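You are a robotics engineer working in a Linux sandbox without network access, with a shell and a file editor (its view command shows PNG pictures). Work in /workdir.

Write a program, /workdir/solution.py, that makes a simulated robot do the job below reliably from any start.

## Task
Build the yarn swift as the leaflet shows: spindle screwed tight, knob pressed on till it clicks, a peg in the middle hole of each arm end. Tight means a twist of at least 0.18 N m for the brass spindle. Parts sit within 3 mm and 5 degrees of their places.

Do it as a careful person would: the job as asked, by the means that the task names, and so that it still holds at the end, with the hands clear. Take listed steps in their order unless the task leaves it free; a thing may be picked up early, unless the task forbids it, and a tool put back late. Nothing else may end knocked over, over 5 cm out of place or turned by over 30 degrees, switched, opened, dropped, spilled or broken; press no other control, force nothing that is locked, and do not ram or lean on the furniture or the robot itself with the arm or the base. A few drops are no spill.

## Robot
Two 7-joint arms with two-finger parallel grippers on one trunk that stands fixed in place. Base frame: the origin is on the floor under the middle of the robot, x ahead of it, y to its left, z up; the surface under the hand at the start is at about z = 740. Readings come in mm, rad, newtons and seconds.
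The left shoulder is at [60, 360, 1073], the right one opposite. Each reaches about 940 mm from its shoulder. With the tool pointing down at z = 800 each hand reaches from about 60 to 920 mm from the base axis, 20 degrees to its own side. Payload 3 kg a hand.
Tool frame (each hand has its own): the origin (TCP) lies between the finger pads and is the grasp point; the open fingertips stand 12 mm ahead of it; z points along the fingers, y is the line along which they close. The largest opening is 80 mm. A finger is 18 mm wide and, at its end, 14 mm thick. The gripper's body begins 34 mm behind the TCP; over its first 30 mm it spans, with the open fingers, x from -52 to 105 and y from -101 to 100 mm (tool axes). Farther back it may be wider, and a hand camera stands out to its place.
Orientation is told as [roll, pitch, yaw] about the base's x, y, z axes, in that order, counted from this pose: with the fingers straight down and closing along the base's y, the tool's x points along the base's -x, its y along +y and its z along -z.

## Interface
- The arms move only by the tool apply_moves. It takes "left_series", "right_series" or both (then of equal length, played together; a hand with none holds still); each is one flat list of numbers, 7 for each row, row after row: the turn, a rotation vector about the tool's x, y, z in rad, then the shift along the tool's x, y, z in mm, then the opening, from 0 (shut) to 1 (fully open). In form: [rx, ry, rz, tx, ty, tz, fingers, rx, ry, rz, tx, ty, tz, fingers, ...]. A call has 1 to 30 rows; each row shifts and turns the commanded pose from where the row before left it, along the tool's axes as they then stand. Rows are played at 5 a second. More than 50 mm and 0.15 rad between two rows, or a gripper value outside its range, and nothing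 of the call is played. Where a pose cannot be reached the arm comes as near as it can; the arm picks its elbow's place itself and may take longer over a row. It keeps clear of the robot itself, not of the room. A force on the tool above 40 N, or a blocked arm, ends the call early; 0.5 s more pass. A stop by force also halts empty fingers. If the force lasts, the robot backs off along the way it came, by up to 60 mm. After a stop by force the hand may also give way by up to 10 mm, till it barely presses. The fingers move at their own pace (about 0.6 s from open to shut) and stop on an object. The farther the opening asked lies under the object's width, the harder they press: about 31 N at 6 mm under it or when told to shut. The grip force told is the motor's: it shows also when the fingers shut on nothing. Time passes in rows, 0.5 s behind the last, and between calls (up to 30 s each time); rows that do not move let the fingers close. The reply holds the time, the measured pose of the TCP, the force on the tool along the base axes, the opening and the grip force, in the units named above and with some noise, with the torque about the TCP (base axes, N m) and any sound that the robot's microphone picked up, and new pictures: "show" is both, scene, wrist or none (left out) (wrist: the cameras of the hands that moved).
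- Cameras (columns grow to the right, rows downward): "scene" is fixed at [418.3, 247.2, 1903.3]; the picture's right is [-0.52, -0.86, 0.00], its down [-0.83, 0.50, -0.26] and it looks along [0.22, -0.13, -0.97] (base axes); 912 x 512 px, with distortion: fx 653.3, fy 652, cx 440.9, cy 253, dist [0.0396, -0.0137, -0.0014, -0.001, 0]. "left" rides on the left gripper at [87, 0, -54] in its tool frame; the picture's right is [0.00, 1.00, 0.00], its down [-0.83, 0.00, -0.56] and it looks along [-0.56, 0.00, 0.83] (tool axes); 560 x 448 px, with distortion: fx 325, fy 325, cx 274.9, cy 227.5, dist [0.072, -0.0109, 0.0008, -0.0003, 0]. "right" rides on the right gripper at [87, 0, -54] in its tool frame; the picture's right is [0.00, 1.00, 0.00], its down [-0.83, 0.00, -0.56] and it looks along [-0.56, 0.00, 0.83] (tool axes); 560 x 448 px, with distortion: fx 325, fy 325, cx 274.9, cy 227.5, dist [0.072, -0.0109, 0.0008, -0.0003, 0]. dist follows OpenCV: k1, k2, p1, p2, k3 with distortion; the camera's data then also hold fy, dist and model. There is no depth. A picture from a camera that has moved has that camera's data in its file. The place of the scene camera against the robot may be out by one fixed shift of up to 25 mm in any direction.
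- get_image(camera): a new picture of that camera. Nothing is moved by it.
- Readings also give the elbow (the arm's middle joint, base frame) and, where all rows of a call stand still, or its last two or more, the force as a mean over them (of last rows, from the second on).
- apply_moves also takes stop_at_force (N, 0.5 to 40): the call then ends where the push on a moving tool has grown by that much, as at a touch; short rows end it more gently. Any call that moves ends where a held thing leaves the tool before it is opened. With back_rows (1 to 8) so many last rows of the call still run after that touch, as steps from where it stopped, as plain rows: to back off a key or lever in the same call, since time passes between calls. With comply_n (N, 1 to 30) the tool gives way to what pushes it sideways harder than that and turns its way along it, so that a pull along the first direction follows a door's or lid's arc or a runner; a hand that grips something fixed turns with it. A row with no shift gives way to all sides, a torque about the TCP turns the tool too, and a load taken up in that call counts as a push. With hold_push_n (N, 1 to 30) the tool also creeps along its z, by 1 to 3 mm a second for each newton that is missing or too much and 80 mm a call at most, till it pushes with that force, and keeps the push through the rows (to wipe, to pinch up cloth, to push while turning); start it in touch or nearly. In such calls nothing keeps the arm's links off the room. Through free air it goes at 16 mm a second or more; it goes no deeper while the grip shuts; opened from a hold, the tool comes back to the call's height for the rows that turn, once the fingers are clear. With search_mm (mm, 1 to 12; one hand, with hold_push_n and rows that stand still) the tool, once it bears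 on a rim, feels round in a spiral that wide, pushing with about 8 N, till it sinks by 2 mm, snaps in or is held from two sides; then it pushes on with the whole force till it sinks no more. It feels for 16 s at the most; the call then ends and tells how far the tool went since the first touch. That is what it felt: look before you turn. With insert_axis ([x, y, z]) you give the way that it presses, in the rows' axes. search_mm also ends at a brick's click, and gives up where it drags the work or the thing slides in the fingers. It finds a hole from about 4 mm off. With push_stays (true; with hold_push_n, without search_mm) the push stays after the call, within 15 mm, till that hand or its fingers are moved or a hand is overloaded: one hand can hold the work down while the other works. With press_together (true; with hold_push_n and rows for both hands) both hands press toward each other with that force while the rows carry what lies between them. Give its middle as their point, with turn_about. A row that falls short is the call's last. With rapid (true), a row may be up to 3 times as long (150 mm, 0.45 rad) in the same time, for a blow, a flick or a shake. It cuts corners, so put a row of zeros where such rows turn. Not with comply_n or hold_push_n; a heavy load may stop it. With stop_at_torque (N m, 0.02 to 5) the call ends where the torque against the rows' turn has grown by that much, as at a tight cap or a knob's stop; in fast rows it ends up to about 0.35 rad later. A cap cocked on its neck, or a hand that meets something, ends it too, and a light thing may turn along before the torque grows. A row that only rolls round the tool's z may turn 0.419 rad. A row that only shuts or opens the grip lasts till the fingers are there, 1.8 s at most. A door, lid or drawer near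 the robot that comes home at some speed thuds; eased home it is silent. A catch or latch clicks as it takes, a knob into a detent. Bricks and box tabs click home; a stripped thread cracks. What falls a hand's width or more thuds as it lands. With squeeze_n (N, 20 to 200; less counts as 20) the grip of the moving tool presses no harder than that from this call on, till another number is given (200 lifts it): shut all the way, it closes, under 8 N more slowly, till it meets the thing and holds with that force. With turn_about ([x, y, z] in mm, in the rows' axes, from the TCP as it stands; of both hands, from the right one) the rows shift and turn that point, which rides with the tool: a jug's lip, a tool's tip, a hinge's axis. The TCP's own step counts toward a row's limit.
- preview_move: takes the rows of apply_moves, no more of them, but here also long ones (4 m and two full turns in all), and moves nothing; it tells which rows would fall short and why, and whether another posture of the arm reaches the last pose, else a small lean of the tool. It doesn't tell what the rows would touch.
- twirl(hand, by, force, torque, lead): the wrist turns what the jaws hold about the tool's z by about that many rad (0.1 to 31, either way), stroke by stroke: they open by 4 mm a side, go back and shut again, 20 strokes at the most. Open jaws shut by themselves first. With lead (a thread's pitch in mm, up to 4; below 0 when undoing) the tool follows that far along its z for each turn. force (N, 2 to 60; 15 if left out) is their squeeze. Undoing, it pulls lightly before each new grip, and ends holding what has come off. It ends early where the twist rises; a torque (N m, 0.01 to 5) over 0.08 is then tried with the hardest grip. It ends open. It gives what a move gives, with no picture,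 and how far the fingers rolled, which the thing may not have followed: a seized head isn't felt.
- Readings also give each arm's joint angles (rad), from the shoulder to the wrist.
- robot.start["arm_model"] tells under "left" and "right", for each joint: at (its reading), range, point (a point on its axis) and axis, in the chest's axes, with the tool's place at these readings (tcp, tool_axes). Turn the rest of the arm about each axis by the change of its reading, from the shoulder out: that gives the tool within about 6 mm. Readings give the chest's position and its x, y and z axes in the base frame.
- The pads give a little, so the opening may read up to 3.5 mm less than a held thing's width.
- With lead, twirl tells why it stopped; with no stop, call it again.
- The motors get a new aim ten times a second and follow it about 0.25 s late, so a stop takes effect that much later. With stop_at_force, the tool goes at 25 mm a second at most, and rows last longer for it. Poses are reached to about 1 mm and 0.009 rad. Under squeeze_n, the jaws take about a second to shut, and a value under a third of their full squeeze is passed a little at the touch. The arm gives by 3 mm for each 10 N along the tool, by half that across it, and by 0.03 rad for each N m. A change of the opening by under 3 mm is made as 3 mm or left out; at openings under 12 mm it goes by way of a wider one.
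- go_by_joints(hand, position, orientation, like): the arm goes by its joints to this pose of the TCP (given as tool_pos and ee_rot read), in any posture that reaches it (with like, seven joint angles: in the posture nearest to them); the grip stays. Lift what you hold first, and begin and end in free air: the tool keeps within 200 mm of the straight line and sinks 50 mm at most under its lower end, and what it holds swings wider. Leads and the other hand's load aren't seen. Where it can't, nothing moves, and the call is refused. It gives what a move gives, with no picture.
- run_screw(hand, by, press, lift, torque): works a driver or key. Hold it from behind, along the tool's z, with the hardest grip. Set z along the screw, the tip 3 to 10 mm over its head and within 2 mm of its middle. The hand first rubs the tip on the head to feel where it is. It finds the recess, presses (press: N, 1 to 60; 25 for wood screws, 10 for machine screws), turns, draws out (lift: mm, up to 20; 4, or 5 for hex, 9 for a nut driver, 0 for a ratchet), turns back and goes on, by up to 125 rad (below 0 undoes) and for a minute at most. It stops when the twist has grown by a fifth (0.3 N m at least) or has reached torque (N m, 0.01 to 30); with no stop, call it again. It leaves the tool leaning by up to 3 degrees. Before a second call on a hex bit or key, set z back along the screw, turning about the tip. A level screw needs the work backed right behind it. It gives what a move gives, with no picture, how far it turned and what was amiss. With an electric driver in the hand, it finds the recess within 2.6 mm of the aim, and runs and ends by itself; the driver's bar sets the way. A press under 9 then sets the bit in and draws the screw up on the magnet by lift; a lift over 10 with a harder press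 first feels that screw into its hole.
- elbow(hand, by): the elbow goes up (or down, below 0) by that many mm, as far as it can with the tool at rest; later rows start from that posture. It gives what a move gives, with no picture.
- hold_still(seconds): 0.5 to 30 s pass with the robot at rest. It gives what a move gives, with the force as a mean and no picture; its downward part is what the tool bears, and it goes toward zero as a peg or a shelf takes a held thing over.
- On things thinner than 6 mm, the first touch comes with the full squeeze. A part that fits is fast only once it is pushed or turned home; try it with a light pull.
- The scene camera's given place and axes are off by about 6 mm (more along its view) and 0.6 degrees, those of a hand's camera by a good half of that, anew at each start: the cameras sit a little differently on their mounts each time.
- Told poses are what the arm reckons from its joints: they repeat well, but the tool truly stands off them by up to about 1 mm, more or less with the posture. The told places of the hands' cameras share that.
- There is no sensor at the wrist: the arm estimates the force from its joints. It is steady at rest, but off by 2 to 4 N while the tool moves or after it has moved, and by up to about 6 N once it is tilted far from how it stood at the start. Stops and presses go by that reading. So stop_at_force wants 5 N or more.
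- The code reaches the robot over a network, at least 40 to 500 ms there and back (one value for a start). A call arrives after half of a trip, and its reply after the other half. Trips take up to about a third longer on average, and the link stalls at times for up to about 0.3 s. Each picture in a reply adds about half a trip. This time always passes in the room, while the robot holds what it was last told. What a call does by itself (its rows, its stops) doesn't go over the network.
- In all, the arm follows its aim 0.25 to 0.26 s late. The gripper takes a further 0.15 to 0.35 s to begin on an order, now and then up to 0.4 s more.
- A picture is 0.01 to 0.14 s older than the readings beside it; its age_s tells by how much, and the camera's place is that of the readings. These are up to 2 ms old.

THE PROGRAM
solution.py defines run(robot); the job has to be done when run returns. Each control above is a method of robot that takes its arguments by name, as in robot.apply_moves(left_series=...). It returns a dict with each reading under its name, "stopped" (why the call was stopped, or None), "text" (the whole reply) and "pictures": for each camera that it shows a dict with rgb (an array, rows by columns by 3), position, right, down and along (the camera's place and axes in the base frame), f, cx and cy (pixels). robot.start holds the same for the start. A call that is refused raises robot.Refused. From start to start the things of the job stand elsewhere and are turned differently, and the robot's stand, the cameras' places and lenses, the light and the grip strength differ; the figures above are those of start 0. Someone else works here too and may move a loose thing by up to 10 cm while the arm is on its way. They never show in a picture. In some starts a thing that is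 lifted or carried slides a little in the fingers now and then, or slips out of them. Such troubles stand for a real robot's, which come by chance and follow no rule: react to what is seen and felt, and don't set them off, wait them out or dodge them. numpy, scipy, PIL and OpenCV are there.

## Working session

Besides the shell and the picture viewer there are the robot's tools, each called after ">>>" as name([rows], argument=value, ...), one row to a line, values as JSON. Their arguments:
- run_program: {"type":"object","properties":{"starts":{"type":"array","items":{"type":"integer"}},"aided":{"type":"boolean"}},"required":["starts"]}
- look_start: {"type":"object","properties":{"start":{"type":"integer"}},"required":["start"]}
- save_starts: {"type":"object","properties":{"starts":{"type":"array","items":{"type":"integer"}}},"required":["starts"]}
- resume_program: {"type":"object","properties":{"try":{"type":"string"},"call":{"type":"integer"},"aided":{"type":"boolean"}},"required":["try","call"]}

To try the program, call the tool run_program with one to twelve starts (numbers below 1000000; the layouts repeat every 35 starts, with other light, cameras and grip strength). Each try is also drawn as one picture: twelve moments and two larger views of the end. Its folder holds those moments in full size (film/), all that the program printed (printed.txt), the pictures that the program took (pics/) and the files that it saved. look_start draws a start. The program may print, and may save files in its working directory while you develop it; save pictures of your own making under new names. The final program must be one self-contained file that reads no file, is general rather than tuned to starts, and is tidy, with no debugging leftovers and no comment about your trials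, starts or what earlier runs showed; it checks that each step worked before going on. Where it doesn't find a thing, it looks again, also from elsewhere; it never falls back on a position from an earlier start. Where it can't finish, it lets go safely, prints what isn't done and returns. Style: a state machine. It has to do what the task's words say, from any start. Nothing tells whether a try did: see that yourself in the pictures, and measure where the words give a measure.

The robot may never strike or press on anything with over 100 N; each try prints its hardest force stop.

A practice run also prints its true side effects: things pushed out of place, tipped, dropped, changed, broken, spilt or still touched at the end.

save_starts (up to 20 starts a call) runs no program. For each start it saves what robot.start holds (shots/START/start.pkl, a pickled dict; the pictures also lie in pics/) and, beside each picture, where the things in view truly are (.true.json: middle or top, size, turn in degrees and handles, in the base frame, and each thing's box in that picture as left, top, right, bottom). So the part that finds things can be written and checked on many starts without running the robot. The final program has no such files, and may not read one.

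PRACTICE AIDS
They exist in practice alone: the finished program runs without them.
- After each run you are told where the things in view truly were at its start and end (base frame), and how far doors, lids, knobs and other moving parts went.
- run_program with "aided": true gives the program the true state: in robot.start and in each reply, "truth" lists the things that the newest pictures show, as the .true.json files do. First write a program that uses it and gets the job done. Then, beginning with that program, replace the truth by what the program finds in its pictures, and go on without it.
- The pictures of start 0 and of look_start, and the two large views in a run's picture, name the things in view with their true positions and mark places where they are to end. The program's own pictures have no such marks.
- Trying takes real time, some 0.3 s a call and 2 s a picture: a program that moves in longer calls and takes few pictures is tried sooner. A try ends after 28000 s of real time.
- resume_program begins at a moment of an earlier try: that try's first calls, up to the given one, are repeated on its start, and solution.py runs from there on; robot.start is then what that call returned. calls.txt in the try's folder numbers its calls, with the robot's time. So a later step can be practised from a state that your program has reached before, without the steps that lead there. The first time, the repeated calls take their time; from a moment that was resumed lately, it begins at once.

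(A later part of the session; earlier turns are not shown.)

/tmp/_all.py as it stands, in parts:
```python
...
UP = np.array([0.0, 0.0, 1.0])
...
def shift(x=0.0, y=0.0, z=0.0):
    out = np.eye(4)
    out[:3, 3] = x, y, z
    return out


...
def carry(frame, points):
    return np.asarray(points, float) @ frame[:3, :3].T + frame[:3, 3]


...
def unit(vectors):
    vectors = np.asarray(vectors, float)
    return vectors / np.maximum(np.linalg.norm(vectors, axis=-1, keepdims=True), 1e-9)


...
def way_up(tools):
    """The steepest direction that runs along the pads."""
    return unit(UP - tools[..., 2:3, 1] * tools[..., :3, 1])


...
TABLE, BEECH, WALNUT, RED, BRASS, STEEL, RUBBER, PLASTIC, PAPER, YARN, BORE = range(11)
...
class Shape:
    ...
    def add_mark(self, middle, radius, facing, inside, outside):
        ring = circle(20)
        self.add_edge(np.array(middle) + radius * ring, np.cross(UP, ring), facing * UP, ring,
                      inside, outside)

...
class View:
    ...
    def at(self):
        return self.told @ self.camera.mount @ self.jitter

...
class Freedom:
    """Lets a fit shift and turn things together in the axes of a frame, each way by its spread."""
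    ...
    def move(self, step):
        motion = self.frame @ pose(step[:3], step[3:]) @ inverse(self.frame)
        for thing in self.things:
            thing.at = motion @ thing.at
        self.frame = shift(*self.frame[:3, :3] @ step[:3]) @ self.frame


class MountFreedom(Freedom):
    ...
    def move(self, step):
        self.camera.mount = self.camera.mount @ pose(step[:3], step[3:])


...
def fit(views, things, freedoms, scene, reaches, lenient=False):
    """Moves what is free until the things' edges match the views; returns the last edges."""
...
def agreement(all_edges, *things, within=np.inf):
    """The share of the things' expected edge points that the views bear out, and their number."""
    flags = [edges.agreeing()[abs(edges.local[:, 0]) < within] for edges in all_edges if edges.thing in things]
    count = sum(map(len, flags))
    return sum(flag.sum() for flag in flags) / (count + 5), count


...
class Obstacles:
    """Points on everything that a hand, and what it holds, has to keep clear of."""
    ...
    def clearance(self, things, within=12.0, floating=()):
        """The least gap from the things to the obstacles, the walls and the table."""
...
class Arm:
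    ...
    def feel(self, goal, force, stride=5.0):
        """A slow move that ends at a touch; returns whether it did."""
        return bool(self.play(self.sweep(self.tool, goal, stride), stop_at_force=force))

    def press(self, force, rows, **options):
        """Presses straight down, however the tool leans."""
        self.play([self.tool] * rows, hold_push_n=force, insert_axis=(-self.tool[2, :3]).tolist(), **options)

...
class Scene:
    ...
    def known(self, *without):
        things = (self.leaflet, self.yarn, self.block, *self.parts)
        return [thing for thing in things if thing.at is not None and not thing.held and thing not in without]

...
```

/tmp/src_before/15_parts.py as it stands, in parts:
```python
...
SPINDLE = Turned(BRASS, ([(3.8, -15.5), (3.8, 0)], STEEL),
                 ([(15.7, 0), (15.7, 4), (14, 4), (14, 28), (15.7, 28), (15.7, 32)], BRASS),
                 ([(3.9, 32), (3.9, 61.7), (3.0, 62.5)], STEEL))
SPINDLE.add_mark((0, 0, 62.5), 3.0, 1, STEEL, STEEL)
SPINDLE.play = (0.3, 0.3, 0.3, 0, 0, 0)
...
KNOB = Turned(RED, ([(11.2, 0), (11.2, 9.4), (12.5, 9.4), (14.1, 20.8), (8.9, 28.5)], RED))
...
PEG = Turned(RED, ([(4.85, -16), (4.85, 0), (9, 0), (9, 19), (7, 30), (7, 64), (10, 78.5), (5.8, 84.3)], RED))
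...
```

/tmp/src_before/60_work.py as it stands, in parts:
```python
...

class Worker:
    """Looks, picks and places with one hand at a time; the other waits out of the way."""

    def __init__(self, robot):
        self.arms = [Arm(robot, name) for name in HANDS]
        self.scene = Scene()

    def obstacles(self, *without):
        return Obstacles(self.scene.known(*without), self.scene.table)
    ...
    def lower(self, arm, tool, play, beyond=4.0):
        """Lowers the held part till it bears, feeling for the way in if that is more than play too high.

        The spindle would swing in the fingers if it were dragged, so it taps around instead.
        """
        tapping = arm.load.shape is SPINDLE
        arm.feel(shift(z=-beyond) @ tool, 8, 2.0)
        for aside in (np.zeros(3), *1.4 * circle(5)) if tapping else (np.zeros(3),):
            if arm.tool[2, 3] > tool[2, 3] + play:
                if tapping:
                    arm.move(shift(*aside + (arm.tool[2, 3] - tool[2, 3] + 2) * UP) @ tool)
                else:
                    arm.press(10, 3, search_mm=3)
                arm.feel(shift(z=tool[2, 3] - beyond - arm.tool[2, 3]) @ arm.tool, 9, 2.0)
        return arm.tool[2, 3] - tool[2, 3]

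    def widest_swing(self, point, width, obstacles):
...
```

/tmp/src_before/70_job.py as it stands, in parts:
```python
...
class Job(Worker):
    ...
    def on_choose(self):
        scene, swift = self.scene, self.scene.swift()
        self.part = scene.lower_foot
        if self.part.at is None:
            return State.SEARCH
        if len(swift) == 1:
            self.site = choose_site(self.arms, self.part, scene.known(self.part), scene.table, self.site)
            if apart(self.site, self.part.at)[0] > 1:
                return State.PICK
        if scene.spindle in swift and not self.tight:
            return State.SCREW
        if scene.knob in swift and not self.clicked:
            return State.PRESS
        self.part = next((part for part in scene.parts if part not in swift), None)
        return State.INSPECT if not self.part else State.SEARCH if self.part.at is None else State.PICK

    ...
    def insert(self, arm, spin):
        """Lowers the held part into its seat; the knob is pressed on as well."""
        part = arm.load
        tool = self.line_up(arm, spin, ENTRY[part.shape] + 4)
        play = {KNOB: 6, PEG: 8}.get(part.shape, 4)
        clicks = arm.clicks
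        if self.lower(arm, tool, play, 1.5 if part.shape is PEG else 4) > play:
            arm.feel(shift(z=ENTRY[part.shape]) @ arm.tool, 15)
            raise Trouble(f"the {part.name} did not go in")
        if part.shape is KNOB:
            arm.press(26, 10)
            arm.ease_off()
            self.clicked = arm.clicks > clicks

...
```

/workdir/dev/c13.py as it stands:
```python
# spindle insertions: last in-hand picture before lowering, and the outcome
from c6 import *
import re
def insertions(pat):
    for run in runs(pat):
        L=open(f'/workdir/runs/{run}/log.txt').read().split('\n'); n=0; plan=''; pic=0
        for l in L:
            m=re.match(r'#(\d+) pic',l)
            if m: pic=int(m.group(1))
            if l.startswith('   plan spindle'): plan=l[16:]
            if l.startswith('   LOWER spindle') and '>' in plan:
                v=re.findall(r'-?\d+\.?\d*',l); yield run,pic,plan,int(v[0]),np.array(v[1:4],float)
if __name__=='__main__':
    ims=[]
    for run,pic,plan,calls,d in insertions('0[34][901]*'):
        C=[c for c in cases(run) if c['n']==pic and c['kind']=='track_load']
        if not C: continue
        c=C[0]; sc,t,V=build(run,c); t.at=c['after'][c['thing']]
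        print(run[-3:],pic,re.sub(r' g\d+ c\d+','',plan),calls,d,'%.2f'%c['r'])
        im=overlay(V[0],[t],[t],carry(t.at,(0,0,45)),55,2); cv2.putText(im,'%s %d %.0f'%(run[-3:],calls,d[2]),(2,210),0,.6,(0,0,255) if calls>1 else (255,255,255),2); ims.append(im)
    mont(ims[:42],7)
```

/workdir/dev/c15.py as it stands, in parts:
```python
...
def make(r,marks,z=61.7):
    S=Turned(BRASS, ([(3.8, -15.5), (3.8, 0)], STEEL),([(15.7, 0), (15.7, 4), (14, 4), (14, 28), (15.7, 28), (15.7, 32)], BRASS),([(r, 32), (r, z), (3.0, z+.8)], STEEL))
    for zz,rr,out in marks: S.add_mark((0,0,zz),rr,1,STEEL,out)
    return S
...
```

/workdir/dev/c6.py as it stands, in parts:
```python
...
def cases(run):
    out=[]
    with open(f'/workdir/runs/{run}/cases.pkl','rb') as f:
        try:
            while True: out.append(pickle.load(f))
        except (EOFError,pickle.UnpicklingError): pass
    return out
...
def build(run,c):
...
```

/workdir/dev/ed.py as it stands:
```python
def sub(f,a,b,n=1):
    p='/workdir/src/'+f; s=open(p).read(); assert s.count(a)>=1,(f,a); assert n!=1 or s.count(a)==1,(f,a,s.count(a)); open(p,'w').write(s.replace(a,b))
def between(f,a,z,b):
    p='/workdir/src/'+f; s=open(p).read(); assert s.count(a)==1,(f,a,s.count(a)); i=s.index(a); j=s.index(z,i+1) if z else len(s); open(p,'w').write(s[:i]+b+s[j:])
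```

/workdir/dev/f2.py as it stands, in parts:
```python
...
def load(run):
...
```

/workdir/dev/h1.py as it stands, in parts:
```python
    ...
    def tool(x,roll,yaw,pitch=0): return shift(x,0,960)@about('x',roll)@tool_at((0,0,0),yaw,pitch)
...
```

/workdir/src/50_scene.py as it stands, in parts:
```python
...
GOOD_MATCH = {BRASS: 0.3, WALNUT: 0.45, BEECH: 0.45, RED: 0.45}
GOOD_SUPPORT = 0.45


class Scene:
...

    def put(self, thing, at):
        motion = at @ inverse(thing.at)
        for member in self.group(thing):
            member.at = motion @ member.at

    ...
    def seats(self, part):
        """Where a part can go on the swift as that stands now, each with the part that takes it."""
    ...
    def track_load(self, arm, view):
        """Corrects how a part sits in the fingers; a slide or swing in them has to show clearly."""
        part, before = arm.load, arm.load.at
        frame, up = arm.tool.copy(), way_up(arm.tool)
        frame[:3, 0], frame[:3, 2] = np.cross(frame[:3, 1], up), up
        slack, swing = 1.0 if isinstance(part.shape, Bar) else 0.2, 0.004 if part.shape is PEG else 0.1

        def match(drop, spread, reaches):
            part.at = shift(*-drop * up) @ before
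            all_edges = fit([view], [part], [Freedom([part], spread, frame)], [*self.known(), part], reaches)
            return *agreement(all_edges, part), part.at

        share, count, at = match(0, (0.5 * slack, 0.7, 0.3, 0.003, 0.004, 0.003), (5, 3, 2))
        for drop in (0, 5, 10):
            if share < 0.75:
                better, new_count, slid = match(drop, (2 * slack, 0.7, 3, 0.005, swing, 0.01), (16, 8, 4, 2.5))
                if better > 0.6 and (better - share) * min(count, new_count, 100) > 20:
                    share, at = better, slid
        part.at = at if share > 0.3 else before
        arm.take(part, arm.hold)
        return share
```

```bash
cd /workdir/dev; cat > c16.py <<'E'
import sys; k=int(sys.argv[1]); sys.argv=['x']
from c15 import *
DD=[]
for run,pic,plan,calls,d in insertions('0[34][901]*'):
    C=[c for c in cases(run) if c['n']<=pic and c['kind']=='track_load'][-3:]
    if C[-1]['n']==pic: DD.append((run,calls,d,'l75' in plan,[(c,*build(run,c)) for c in C]))
def seq(name,S,spread,reaches=(5,3,2)):
    out=[]
    for run,calls,d,l75,CC in DD:
        c0=CC[0][0]; inh=inverse(c0['tool'])@c0['things'][c0['thing']][0]
        for c,sc,t,V in CC:
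            t.shape=S; t.at=c['tool']@inh; frame,up=c['tool'].copy(),way_up(c['tool']); frame[:3,0],frame[:3,2]=np.cross(frame[:3,1],up),up
            E=fit(V,[t],[Freedom([t],spread,frame)],[*sc.known(),t],reaches); a=agreement(E,t)[0]
            if a>.3: inh=inverse(c['tool'])@t.at
        base=c['after'][c['thing']]; tip=carry(c['tool']@inh,(0,0,-15.5))-carry(base,(0,0,-15.5))
        out.append((calls>1,tip@unit(np.cross(c['tool'][:3,1],UP)),a,tip[2],l75,d[2]))
    o=np.array(out,float); o[:,1]*=np.sign(o[o[:,0]==1][:,1].mean()); ok=o[(o[:,0]==0)&(o[:,4]==1)]
    print(name,'a%.2f min %.2f'%(o[:,2].mean(),o[:,2].min()),'ok',np.sort(ok[:,1]).round(1),'miss',o[o[:,0]==1][:,1].round(1),'other',o[o[:,4]==0][:,1].round(1),'dz',ok[:,3].mean().round(1),np.corrcoef(ok[:,3],ok[:,5])[0,1].round(2),o[o[:,0]==1][-1,3].round(1),flush=True)
R=make(4,[(61.7,4,STEEL)]); B=make(4,[(61.7,4,STEEL),(62.5,3,STEEL)])
T=[('rim .004',R,(.5,.7,.5,.003,.004,.003)),('rim .008',R,(.5,.7,.5,.003,.008,.003)),('rim .02',R,(.7,.7,.7,.003,.02,.003)),('rim .008 z1.5',R,(.5,.7,1.5,.003,.008,.003)),('rim .008 r8',R,(.5,.7,.5,.003,.008,.003),(8,4,2)),('both .008',B,(.5,.7,.5,.003,.008,.003)),('rim tight',R,(.1,.7,.3,.003,.004,.003)),('rim tight .01',R,(.1,.7,.3,.003,.01,.003))]
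for t in T[k::2]: seq(*t)
E
export OMP_NUM_THREADS=1; python c16.py 0 > /tmp/1.txt 2>&1 & python c16.py 1 > /tmp/2.txt 2>&1; wait; cat /tmp/1.txt /tmp/2.txt | tr -s ' '
```

```text
rim .004 a0.77 min 0.54 ok [-0.2 -0.2 -0.1 -0.1 -0.1 0. 0.1 0.2 0.3 0.4 0.4 0.5 0.5 0.5 0.6 0.6 0.6 0.7 0.7 0.8 0.8 0.8 0.8 0.9 0.9 1. 1. 1.3] miss [ 0.2 0.7 -0. 1.4 0.8 1. 1.7 1.7] other [-0.1 0.4 0.2 -0.8] dz -0.0 -0.69 -0.9
rim .02 a0.81 min 0.66 ok [-1.2 -0.9 -0.7 -0.6 -0.5 -0.4 -0.4 -0.3 -0.1 -0.1 0. 0.1 0.3 0.6 0.6 0.7 0.8 0.9 1.1 1.4 1.5 1.7 1.7 1.7 2.1 2.2 2.2 3.4] miss [ 2.5 2.9 3.7 2. 3.4 3.2 4.5 -1. ] other [-0.6 -2.4 -1.4 0.7] dz 0.1 -0.62 -1.0
rim .008 r8 a0.77 min 0.42 ok [-0.6 -0.5 -0.4 -0.3 -0.2 -0.2 -0.2 -0.1 -0.1 -0.1 -0.1 -0. -0. 0. 0. 0.2 0.3 0.4 0.4 0.5 0.5 0.5 0.5 0.5 0.7 0.8 0.8 1.3] miss [-0.2 0.4 1.8 1.1 0.4 0.9 1.5 1.3] other [ 0.2 0.6 0.3 -0.8] dz -0.1 -0.61 -0.8
rim tight a0.70 min 0.50 ok [-0.4 -0.2 -0.1 -0. -0. -0. -0. 0. 0. 0. 0. 0. 0.1 0.1 0.1 0.1 0.1 0.1 0.1 0.1 0.1 0.1 0.1 0.2 0.2 0.2 0.3 0.3] miss [ 0. -0.2 0. 0.1 -0.2 0. 0.1 0.2] other [ 0.4 0. -0. -0. ] dz 0.0 -0.02 0.1
rim .008 a0.78 min 0.52 ok [-0.3 -0.2 -0.2 -0.1 -0.1 -0.1 -0.1 -0.1 -0.1 0. 0. 0. 0. 0.2 0.2 0.3 0.4 0.4 0.4 0.5 0.5 0.6 0.7 0.7 0.7 0.7 0.8 1.2] miss [-0.2 0.2 -0.5 1.1 0.5 0.9 1.2 1.3] other [ 0.1 0.5 0.3 -0.8] dz -0.0 -0.63 -0.8
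rim .008 z1.5 a0.78 min 0.56 ok [-0.6 -0.5 -0.3 -0.3 -0.2 -0.2 -0.2 -0.1 -0.1 0. 0.1 0.1 0.1 0.2 0.2 0.3 0.3 0.5 0.5 0.5 0.6 0.6 0.6 0.7 0.7 0.8 1.1 1.2] miss [-0.3 0.9 -0.3 0.6 0.4 0.6 0.8 1.1] other [ 0.3 0.6 0.1 -0.8] dz -0.2 -0.35 -3.3
both .008 a0.74 min 0.53 ok [-0.3 -0.3 -0.2 -0.2 -0.1 -0.1 -0.1 -0.1 0. 0. 0.1 0.1 0.2 0.2 0.2 0.2 0.4 0.4 0.5 0.5 0.5 0.6 0.6 0.7 0.7 0.7 0.8 1.2] miss [-0.3 0.4 1.3 1.1 0.4 1. 1.5 1.3] other [ 0.1 0.5 0.3 -0.8] dz -0.0 -0.7 -0.8
rim tight .01 a0.73 min 0.47 ok [-0.9 -0.6 -0.6 -0.3 -0.1 -0.1 -0.1 0.1 0.1 0.1 0.1 0.2 0.2 0.5 0.5 0.6 0.6 0.8 0.9 0.9 0.9 0.9 1. 1. 1. 1.3 1.4 1.4] miss [ 1. 0.7 0.6 0.4 1.3 0.1 0.8 -0.5] other [-0.8 -0.6 0.2 -0.1] dz 0.0 -0.06 0.1
```

```bash
cd /workdir/dev; sed -i "s/^T=\[.*/T=[(str(s),R,s) for s in [(.5,.7,.5,.003,.013,.003),(.7,.7,.7,.003,.013,.003),(.5,.7,.5,.003,.017,.003),(.3,.7,.7,.003,.02,.003),(.4,.7,1.2,.003,.017,.003),(.3,.7,.3,.003,.02,.003)]]/" c16.py; export OMP_NUM_THREADS=1; python c16.py 0 > /tmp/1.txt 2>&1 & python c16.py 1 > /tmp/2.txt 2>&1; wait; cat /tmp/1.txt /tmp/2.txt | tr -s ' '
```

```text
(0.5, 0.7, 0.5, 0.003, 0.013, 0.003) a0.79 min 0.56 ok [-1.1 -0.7 -0.7 -0.6 -0.5 -0.5 -0.3 -0.3 -0.3 -0.2 -0.1 0. 0.1 0.2 0.3 0.3 0.4 0.4 0.4 0.5 0.5 0.6 0.9 0.9 1.5 1.7 1.7 3. ] miss [ 1.7 2.3 2.2 1.7 2.3 -0.3 -0.2 -1.1] other [-0.4 -0.8 -0.4 0.7] dz 0.0 -0.67 -0.7
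(0.5, 0.7, 0.5, 0.003, 0.017, 0.003) a0.80 min 0.62 ok [-0.9 -0.6 -0.6 -0.5 -0.5 -0.4 -0.3 -0.2 -0.2 -0.1 0. 0.2 0.3 0.5 0.6 0.7 0.7 0.7 0.9 1. 1.3 1.4 1.5 1.7 1.7 2.1 2.1 3.3] miss [ 1.7 2.8 3.4 2. 3.3 2.8 4.3 -0.9] other [-0.4 -1.4 -0.6 0.6] dz 0.1 -0.7 -0.7
(0.4, 0.7, 1.2, 0.003, 0.017, 0.003) a0.81 min 0.70 ok [-0.7 -0.7 -0.6 -0.5 -0.5 -0.5 -0.3 -0.2 -0.1 -0.1 -0. 0. 0.1 0.1 0.3 0.3 0.5 0.6 0.8 0.9 1.1 1.3 1.5 1.7 1.8 1.8 2.1 3.3] miss [ 2.5 2.4 3.6 2. 3.2 3.2 4.4 -1. ] other [-0.4 -1.2 -0.7 0.8] dz -0.1 -0.35 -3.1
(0.7, 0.7, 0.7, 0.003, 0.013, 0.003) a0.79 min 0.60 ok [-1.1 -0.8 -0.8 -0.7 -0.6 -0.6 -0.5 -0.3 -0.3 -0.2 -0. 0. 0.1 0.2 0.3 0.3 0.3 0.4 0.4 0.5 0.5 0.6 0.9 0.9 1. 1.4 1.7 3. ] miss [ 1.8 2.1 2.2 1.6 2.3 -0.7 -0.3 -1.2] other [-0.4 -0.8 -0.5 0.7] dz 0.0 -0.61 -1.0
(0.3, 0.7, 0.7, 0.003, 0.02, 0.003) a0.80 min 0.60 ok [-0.7 -0.6 -0.5 -0.4 -0.2 -0.1 0.1 0.1 0.2 0.3 0.4 0.4 0.5 0.6 0.8 0.9 0.9 1. 1.1 1.2 1.4 1.5 1.7 1.8 1.8 2.1 2.3 3.1] miss [ 1.8 2.6 3.6 2.1 3.3 3.5 4.6 -0.5] other [-0.3 -0.8 -0.8 0.8] dz -0.1 -0.33 -2.2
(0.3, 0.7, 0.3, 0.003, 0.02, 0.003) a0.80 min 0.62 ok [-0.7 -0.6 -0.4 -0.4 -0.2 -0.1 0.1 0.3 0.3 0.3 0.4 0.5 0.5 0.6 0.7 0.9 0.9 1.2 1.3 1.3 1.5 1.6 1.7 2. 2.1 2.2 2.3 3.3] miss [ 2. 2.8 3.8 2.2 3.5 3.3 4.6 -0.2] other [-0.3 -0.8 -0.4 0. ] dz 0.0 -0.66 -0.4
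```

```bash
cd /workdir/dev && python - <<'E'
from ed import *
sub('15_parts.py','([(3.9, 32), (3.9, 61.7), (3.0, 62.5)], STEEL))','([(4, 32), (4, 61.7), (3, 62.5)], STEEL))')
sub('15_parts.py','SPINDLE.add_mark((0, 0, 62.5), 3.0, 1, STEEL, STEEL)','SPINDLE.add_mark((0, 0, 61.7), 4, 1, STEEL, STEEL)')
sub('50_scene.py','''        """Corrects how a part sits in the fingers; a slide or swing in them has to show clearly."""''',
'''        """Corrects how a part sits in the fingers; a large slide or swing in them has to show clearly."""''')
sub('50_scene.py','''        share, count, at = match(0, (0.5 * slack, 0.7, 0.3, 0.003, 0.004, 0.003), (5, 3, 2))
''','''        share, count, at = match(0, SAG if part.shape is SPINDLE else (0.5 * slack, 0.7, 0.3, 0.003, 0.004, 0.003), (5, 3, 2))
''')
sub('50_scene.py','GOOD_SUPPORT = 0.45\n','GOOD_SUPPORT = 0.45\nSAG = (0.3, 0.7, 1.0, 0.003, 0.02, 0.003)  # how the heavy spindle creeps between the pads\n')
between('60_work.py','        tapping = arm.load.shape is SPINDLE','        return arm.tool[2, 3] - tool[2, 3]','''        tapping = arm.load.shape is SPINDLE
        across = tool[:3, 1]
        arm.feel(shift(z=-beyond) @ tool, 8, 2.0)
        for x, y in TAPS if tapping else TAPS[:1]:
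            if arm.tool[2, 3] > tool[2, 3] + play:
                if tapping:
                    arm.move(shift(*x * np.cross(across, UP) + y * across + (arm.tool[2, 3] - tool[2, 3] + 2) * UP) @ tool)
                else:
                    arm.press(10, 3, search_mm=3)
                arm.feel(shift(z=tool[2, 3] - beyond - arm.tool[2, 3]) @ arm.tool, 9, 2.0)
''')
sub('60_work.py','class Worker:','TAPS = ((0, 0), (2.4, 0), (-2.4, 0), (0, 1.7), (0, -1.7))  # along the pads, and across them\n\n\nclass Worker:')
sub('70_job.py','play = {KNOB: 6, PEG: 8}.get(part.shape, 4)','play = {KNOB: 6, SPINDLE: 6.5, PEG: 8}.get(part.shape, 4)')
sub('70_job.py','''        if len(swift) == 1:
            self.site''','''        if len(swift) == 1 and not scene.touches(scene.upper_foot, self.part):
            self.site''')
sub('50_scene.py','''    def put(self, thing, at):''','''    def touches(self, thing, other):
        return thing.at is not None and Obstacles([thing], self.table).clearance([other], 3, [other]) < 2

    def put(self, thing, at):''')
E
grep -n 'self.site' ../src/70_job.py
```

```text
42:        self.site = self.part = None
85:            self.site = choose_site(self.arms, self.part, scene.known(self.part), scene.table, self.site)
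86:            if apart(self.site, self.part.at)[0] > 1:
100:        goal = self.site if part is scene.lower_foot else scene.seats(part)[0][0]
101:        site = scene.lower_foot.at if scene.upper_foot.on else self.site
```

```bash
cd /workdir/dev && python - <<'E'
from ed import *
sub('70_job.py','''        goal = self.site if part is scene.lower_foot else scene.seats(part)[0][0]
        site = scene.lower_foot.at if scene.upper_foot.on else self.site
''','''        goal, site = (self.site, self.site) if part is scene.lower_foot else (scene.seats(part)[0][0], scene.lower_foot.at)
''')
sub('70_job.py','scene.touches(','scene.rests_on(')
between('50_scene.py','    def touches(','    def put(','''    def rests_on(self, thing, other):
        return (thing.at is not None and thing.at[2, 3] > self.table.z + 3
                and Obstacles([thing], self.table).clearance([other], 3, [other]) < 2)

''')
E
export OMP_NUM_THREADS=1; (python c12.py > /tmp/c12b.txt 2>&1 & python s3.py x 29 0 12 1 3 5 7 2 28 2>&1 | tail -3; wait); cat /tmp/c12b.txt
```

```text
29 z740.1 0.90 | 0 z739.2 0.92 spindle off 322 | 12 z740.0 0.92 leaflet off 373 | 1 z740.0 0.95 | 3 z739.6 0.91 | 5 z740.0 0.92 | 7 z740.0 0.92 | 2 z739.0 0.87 | 28 z740.5 0.93 | 148 335 peg FT 0.86 d0.4; 148 342 peg FT 0.84 d0.2; 148 349 peg FT 0.84 d0.5; WRONG 175 262 lower arm 25 0.65 144; 187 251 peg FT 0.85 d0.8; 188 238 peg FF 0.22 d0.0; 190 79 upper foot FT 0.82 d0.9; 190 104 upper foot FT 0.84 d0.4; 190 128 upper foot FT 0.79 d0.3; 192 259 peg FT 0.86 d9.6; 193 300 peg FT 0.77 d0.2; 196 68 lower foot FF 0.20 d0.0; 196 326 lower arm FT 0.98 d0.7; 183 66 lower foot FT 0.67 d0.0; 185 190 upper arm FT 0.67 d0.9; 185 197 upper arm FT 0.75 d0.5; 206 91 upper foot FT 0.72 d0.2; 206 128 upper foot FT 0.81 d1.2; 223 71 lower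 foot FT 0.67 d0.1; 
== 226 sup [0.61 0.68 0.7  0.78 0.89 0.95] d [0.01 0.07 0.34] neg 104 [1. 3.] [0.07 0.17 0.27]
```

```bash
cd /workdir && ./mk harness rec
```

```text
(no output)
```

>>> run_program(starts=[240,182,248,249,250,251,252,253,254,255,256,257])

```text
start 240: the program ran to its end; ended at 530 s after 313 calls; force stops 0; side effects: none; picture: runs/042_start240/film.png
truly, at the start (base frame, mm): 
truly, at the end (base frame, mm): lower foot middle [576.0, 28.0, 750.0], turned 21.0 degrees; upper foot middle [575.0, 28.0, 750.0], turned -69.0 degrees; swift arm middle [576.0, 27.0, 801.0], turned 20.0 degrees; swift arm middle [576.0, 27.0, 801.0], turned -69.0 degrees; yarn peg middle [679.0, 65.0, 844.0], turned -39.0 degrees; yarn peg middle [615.0, -76.0, 844.0], turned -80.0 degrees; yarn peg middle [537.0, 130.0, 844.0], turned -25.0 degrees; yarn peg middle [473.0, -10.0, 844.0], turned 6.0 degrees; brass spindle middle [576.0, 28.0, 783.0], turned 94.0 degrees; top knob middle [576.0, 28.0, 828.0], turned 61.0 degrees
pick: the upper foot slipped out of the fingers
The yarn swift is built.

start 182: the program ran to its end; ended at 558 s after 309 calls; force stops 0; side effects: none; picture: runs/042_start182/film.png
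truly, at the start (base frame, mm): 
truly, at the end (base frame, mm): lower foot middle [594.0, 89.0, 750.0], turned 16.0 degrees; upper foot middle [594.0, 89.0, 750.0], turned -74.0 degrees; swift arm middle [593.0, 89.0, 801.0], turned 17.0 degrees; swift arm middle [594.0, 89.0, 801.0], turned -73.0 degrees; yarn peg middle [698.0, 121.0, 844.0], turned -58.0 degrees; yarn peg middle [626.0, -17.0, 844.0], turned -71.0 degrees; yarn peg middle [561.0, 194.0, 844.0], turned -58.0 degrees; yarn peg middle [488.0, 57.0, 844.0], turned -59.0 degrees; brass spindle middle [594.0, 89.0, 783.0], turned -88.0 degrees; top knob middle [594.0, 89.0, 828.0], turned 52.0 degrees; peg block middle [610.0, -144.0, 752.0], turned -93.0 degrees
pick: the upper foot is not where it was
The yarn swift is built.

start 248: the program ran to its end; ended at 560 s after 310 calls; force stops 0; side effects: none; picture: runs/042_start248/film.png
truly, at the start (base frame, mm): 
truly, at the end (base frame, mm): lower foot middle [620.0, 42.0, 750.0], turned -118.0 degrees; upper foot middle [620.0, 43.0, 750.0], turned -28.0 degrees; swift arm middle [620.0, 42.0, 801.0], turned -116.0 degrees; swift arm middle [620.0, 42.0, 801.0], turned -26.0 degrees; yarn peg middle [719.0, -6.0, 844.0], turned -84.0 degrees; yarn peg middle [571.0, -56.0, 844.0], turned -101.0 degrees; yarn peg middle [521.0, 90.0, 844.0], turned -71.0 degrees; brass spindle middle [620.0, 42.0, 783.0], turned -90.0 degrees; top knob middle [620.0, 42.0, 828.0], turned -65.0 degrees; peg block middle [598.0, -207.0, 752.0], turned -110.0 degrees
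place: the lower foot slipped out of the fingers
pick: the spindle is not where it was
The yarn swift is built.

start 249: the program ran to its end; ended at 605 s after 312 calls; force stops 0; side effects: none; picture: runs/042_start249/film.png
truly, at the start (base frame, mm): 
truly, at the end (base frame, mm): lower foot middle [591.0, 13.0, 750.0], turned 9.0 degrees; upper foot middle [590.0, 13.0, 750.0], turned -81.0 degrees; swift arm middle [590.0, 13.0, 801.0], turned -171.0 degrees; swift arm middle [591.0, 13.0, 801.0], turned -81.0 degrees; yarn peg middle [699.0, 30.0, 844.0], turned -96.0 degrees; yarn peg middle [607.0, -96.0, 844.0], turned -95.0 degrees; yarn peg middle [574.0, 121.0, 844.0], turned -128.0 degrees; yarn peg middle [481.0, -4.0, 844.0], turned -81.0 degrees; brass spindle middle [591.0, 13.0, 783.0], turned -110.0 degrees; top knob middle [591.0, 13.0, 828.0], turned -85.0 degrees; peg block middle [616.0, -281.0, 752.0], turned -118.0 degrees
pick: the spindle slipped out of the fingers
The yarn swift is built.

start 250: the program ran to its end; ended at 511 s after 295 calls; force stops 0; side effects: none; picture: runs/042_start250/film.png
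truly, at the start (base frame, mm): 
truly, at the end (base frame, mm): lower foot middle [532.0, 94.0, 750.0], turned -167.0 degrees; upper foot middle [531.0, 94.0, 750.0], turned -77.0 degrees; swift arm middle [531.0, 94.0, 801.0], turned 13.0 degrees; swift arm middle [531.0, 94.0, 801.0], turned -77.0 degrees; yarn peg middle [638.0, 119.0, 844.0], turned -77.0 degrees; yarn peg middle [557.0, -13.0, 844.0], turned -76.0 degrees; yarn peg middle [506.0, 202.0, 844.0], turned -107.0 degrees; yarn peg middle [424.0, 68.0, 844.0], turned -62.0 degrees; top knob middle [532.0, 94.0, 828.0], turned -172.0 degrees
The yarn swift is built.

start 251: the program ran to its end; ended at 685 s after 348 calls; force stops 0; side effects: none; picture: runs/042_start251/film.png
truly, at the start (base frame, mm): 
truly, at the end (base frame, mm): lower foot middle [667.0, -2.0, 750.0], turned -165.0 degrees; upper foot middle [666.0, -2.0, 750.0], turned -75.0 degrees; swift arm middle [666.0, -2.0, 801.0], turned 15.0 degrees; swift arm middle [666.0, -3.0, 801.0], turned -75.0 degrees; yarn peg middle [773.0, 25.0, 844.0], turned -46.0 degrees; yarn peg middle [694.0, -109.0, 844.0], turned -106.0 degrees; yarn peg middle [639.0, 104.0, 844.0], turned -133.0 degrees; yarn peg middle [560.0, -31.0, 844.0], turned -90.0 degrees; brass spindle middle [667.0, -2.0, 783.0], turned -50.0 degrees; top knob middle [667.0, -2.0, 828.0], turned -15.0 degrees; peg block middle [738.0, -350.0, 752.0], turned -115.0 degrees
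pick: the upper arm slipped out of the fingers
The yarn swift is built.

start 252: the program ran to its end; ended at 656 s after 373 calls; force stops 0; side effects: none; picture: runs/042_start252/film.png
truly, at the start (base frame, mm): 
truly, at the end (base frame, mm): lower foot middle [592.0, 102.0, 750.0], turned 12.0 degrees; upper foot middle [591.0, 102.0, 750.0], turned -77.0 degrees; swift arm middle [592.0, 102.0, 801.0], turned 12.0 degrees; swift arm middle [592.0, 102.0, 801.0], turned -78.0 degrees; yarn peg middle [699.0, 125.0, 844.0], turned -63.0 degrees; yarn peg middle [615.0, -6.0, 844.0], turned -93.0 degrees; yarn peg middle [568.0, 209.0, 844.0], turned -63.0 degrees; yarn peg middle [484.0, 79.0, 844.0], turned -62.0 degrees; brass spindle middle [592.0, 102.0, 783.0], turned -107.0 degrees; top knob middle [592.0, 102.0, 828.0], turned 59.0 degrees; peg block middle [610.0, -144.0, 752.0], turned -93.0 degrees
place: the upper foot did not go in
place: the upper foot did not go in
place: the upper foot is not seen where it was put
pick: the spindle slipped out of the fingers
The yarn swift is built.

start 253: the program ran to its end; ended at 549 s after 317 calls; force stops 0; side effects: none; picture: runs/042_start253/film.png
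truly, at the start (base frame, mm): 
truly, at the end (base frame, mm): lower foot middle [590.0, 104.0, 750.0], turned -88.0 degrees; upper foot middle [590.0, 105.0, 750.0], turned 2.0 degrees; swift arm middle [590.0, 104.0, 801.0], turned -89.0 degrees; swift arm middle [590.0, 104.0, 801.0], turned 1.0 degrees; yarn peg middle [700.0, 107.0, 844.0], turned -49.0 degrees; yarn peg middle [593.0, -6.0, 844.0], turned -103.0 degrees; yarn peg middle [588.0, 214.0, 844.0], turned -124.0 degrees; yarn peg middle [480.0, 102.0, 844.0], turned -71.0 degrees; brass spindle middle [590.0, 104.0, 783.0], turned 106.0 degrees; top knob middle [590.0, 104.0, 828.0], turned 33.0 degrees; peg block middle [764.0, -250.0, 752.0], turned -120.0 degrees
The yarn swift is built.

start 254: the program ran to its end; ended at 511 s after 301 calls; force stops 0; side effects: none; picture: runs/042_start254/film.png
truly, at the start (base frame, mm): 
truly, at the end (base frame, mm): lower foot middle [588.0, 62.0, 750.0], turned 28.0 degrees; upper foot middle [588.0, 62.0, 750.0], turned -62.0 degrees; swift arm middle [588.0, 61.0, 801.0], turned 32.0 degrees; swift arm middle [588.0, 62.0, 801.0], turned -57.0 degrees; yarn peg middle [681.0, 121.0, 844.0], turned -73.0 degrees; yarn peg middle [648.0, -31.0, 844.0], turned -72.0 degrees; yarn peg middle [529.0, 155.0, 844.0], turned -42.0 degrees; yarn peg middle [495.0, 2.0, 844.0], turned -43.0 degrees; brass spindle middle [588.0, 62.0, 783.0], turned -80.0 degrees; top knob middle [588.0, 62.0, 828.0], turned 150.0 degrees; peg block middle [609.0, -213.0, 752.0], turned -69.0 degrees
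The yarn swift is built.

start 255: the program ran to its end; ended at 600 s after 306 calls; force stops 0; side effects: none; picture: runs/042_start255/film.png
truly, at the start (base frame, mm): 
truly, at the end (base frame, mm): lower foot middle [573.0, 153.0, 750.0], turned -167.0 degrees; upper foot middle [573.0, 153.0, 750.0], turned -77.0 degrees; swift arm middle [573.0, 153.0, 801.0], turned 15.0 degrees; swift arm middle [573.0, 153.0, 801.0], turned -75.0 degrees; yarn peg middle [679.0, 181.0, 844.0], turned -91.0 degrees; yarn peg middle [601.0, 47.0, 844.0], turned -91.0 degrees; yarn peg middle [546.0, 259.0, 844.0], turned -91.0 degrees; yarn peg middle [466.0, 125.0, 844.0], turned -90.0 degrees; brass spindle middle [573.0, 153.0, 783.0], turned -86.0 degrees; top knob middle [573.0, 153.0, 828.0], turned 141.0 degrees; peg block middle [680.0, -110.0, 752.0], turned -117.0 degrees
The yarn swift is built.

start 256: the program ran to its end; ended at 755 s after 346 calls; force stops 0; side effects: none; picture: runs/042_start256/film.png
truly, at the start (base frame, mm): 
truly, at the end (base frame, mm): lower foot middle [623.0, 76.0, 750.0], turned -147.0 degrees; upper foot middle [622.0, 76.0, 750.0], turned 123.0 degrees; swift arm middle [623.0, 76.0, 801.0], turned -146.0 degrees; swift arm middle [623.0, 76.0, 801.0], turned -56.0 degrees; yarn peg middle [715.0, 137.0, 844.0], turned -57.0 degrees; yarn peg middle [684.0, -16.0, 844.0], turned -65.0 degrees; yarn peg middle [562.0, 167.0, 844.0], turned -27.0 degrees; yarn peg middle [531.0, 15.0, 844.0], turned -71.0 degrees; brass spindle middle [623.0, 76.0, 783.0], turned 92.0 degrees; top knob middle [623.0, 76.0, 828.0], turned -173.0 degrees; peg block middle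 [705.0, -170.0, 752.0], turned -92.0 degrees
place: the spindle is not seen where it was put
The yarn swift is built.

start 257: the program ran to its end; ended at 587 s after 312 calls; force stops 0; side effects: none; picture: runs/042_start257/film.png
truly, at the start (base frame, mm): 
truly, at the end (base frame, mm): lower foot middle [561.0, 134.0, 750.0], turned -4.0 degrees; upper foot middle [561.0, 134.0, 750.0], turned -94.0 degrees; swift arm middle [561.0, 134.0, 801.0], turned -3.0 degrees; swift arm middle [561.0, 134.0, 801.0], turned -93.0 degrees; yarn peg middle [671.0, 128.0, 844.0], turned -63.0 degrees; yarn peg middle [567.0, 244.0, 844.0], turned -123.0 degrees; yarn peg middle [554.0, 24.0, 844.0], turned -78.0 degrees; yarn peg middle [451.0, 140.0, 844.0], turned -33.0 degrees; brass spindle middle [561.0, 134.0, 783.0], turned 84.0 degrees; top knob middle [561.0, 134.0, 828.0], turned -151.0 degrees
The yarn swift is built.
```

```bash
cd /workdir; ls; ls runs | tail -15; wc -l src/*.py; cat mk
```

```text
dev
mk
pics
runs
shots
solution.py
src
start0
survey
041_start245
041_start246
041_start247
042_start182
042_start240
042_start248
042_start249
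042_start250
042_start251
042_start252
042_start253
042_start254
042_start255
042_start256
042_start257
   108 src/00_head.py
   158 src/10_shapes.py
   126 src/15_parts.py
   332 src/20_vision.py
   164 src/25_finding.py
   102 src/30_reach.py
   171 src/35_plan.py
   157 src/40_arm.py
   261 src/50_scene.py
   208 src/60_work.py
   355 src/70_job.py
  2142 total
#!/bin/bash
# usage: ./mk [dev files...]
cd /workdir; cat src/[0-9]*.py > solution.py
for f in "$@"; do cat dev/$f.py >> solution.py; done
python -m py_compile solution.py && rm -rf __pycache__
```

```bash
cd /workdir/dev; cat sum; cat ctx; ./sum 042 | cut -c1-220 | head -80
```

```text
#!/bin/bash
cd /workdir/runs; for r in $1_*; do echo "${r#*_start}: $(grep -c '^#' $r/log.txt) $(grep '!!' $r/log.txt | sed 's/!! \(the \)\?//' | uniq -c | tr -s ' ' | tr '\n' ';' | cut -c1-260) $(grep -o '[a-z]* [a-z]* leant on something, up to [0-9]* N' $r/log.txt | sort | uniq | tail -1)"; done
#!/bin/bash
# ctx run pattern nth before after width
python3 - "$@" <<'PY'
import sys,re
r,pat=sys.argv[1:3]; a=[int(x) for x in sys.argv[3:]]+[None]*4
nth,b,af,w=a[0] or 1,a[1] if a[1] is not None else 10,a[2] or 0,a[3] or 200
L=[l.rstrip() for l in open(f'/workdir/runs/{r}/log.txt') if not l.startswith('   err') and ' pic ' not in l]
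i=[k for k,l in enumerate(L) if pat in l][nth-1]
for l in L[max(i-b,0):i+af+1]:
    l=re.sub(r' M \[[^\]]*\]','',l); l=re.sub(r'; the commanded pose.*|\(the readings are from after the stop\)|hand out of reach, approached as far as the arm can| \((left|right) hand\)|, .insert_axis.: \[[^\]]*\]','',l)
    l=l.replace("'stop_at_force': ",'sf').replace("'hold_push_n': ",'hp'); print(re.sub(' +',' ',l)[:w])
PY
182: 309  1 upper foot is not where it was; 
240: 313  1 upper foot slipped out of the fingers; 
248: 310  1 lower foot slipped out of the fingers; 1 spindle is not where it was; 
249: 312  1 spindle slipped out of the fingers; 
250: 295  
251: 348  1 upper arm slipped out of the fingers; 
252: 373  2 upper foot did not go in; 1 upper foot is not seen where it was put; 1 spindle slipped out of the fingers; 
253: 317  
254: 301  
255: 306  
256: 346  1 spindle is not seen where it was put; 
257: 312  
```

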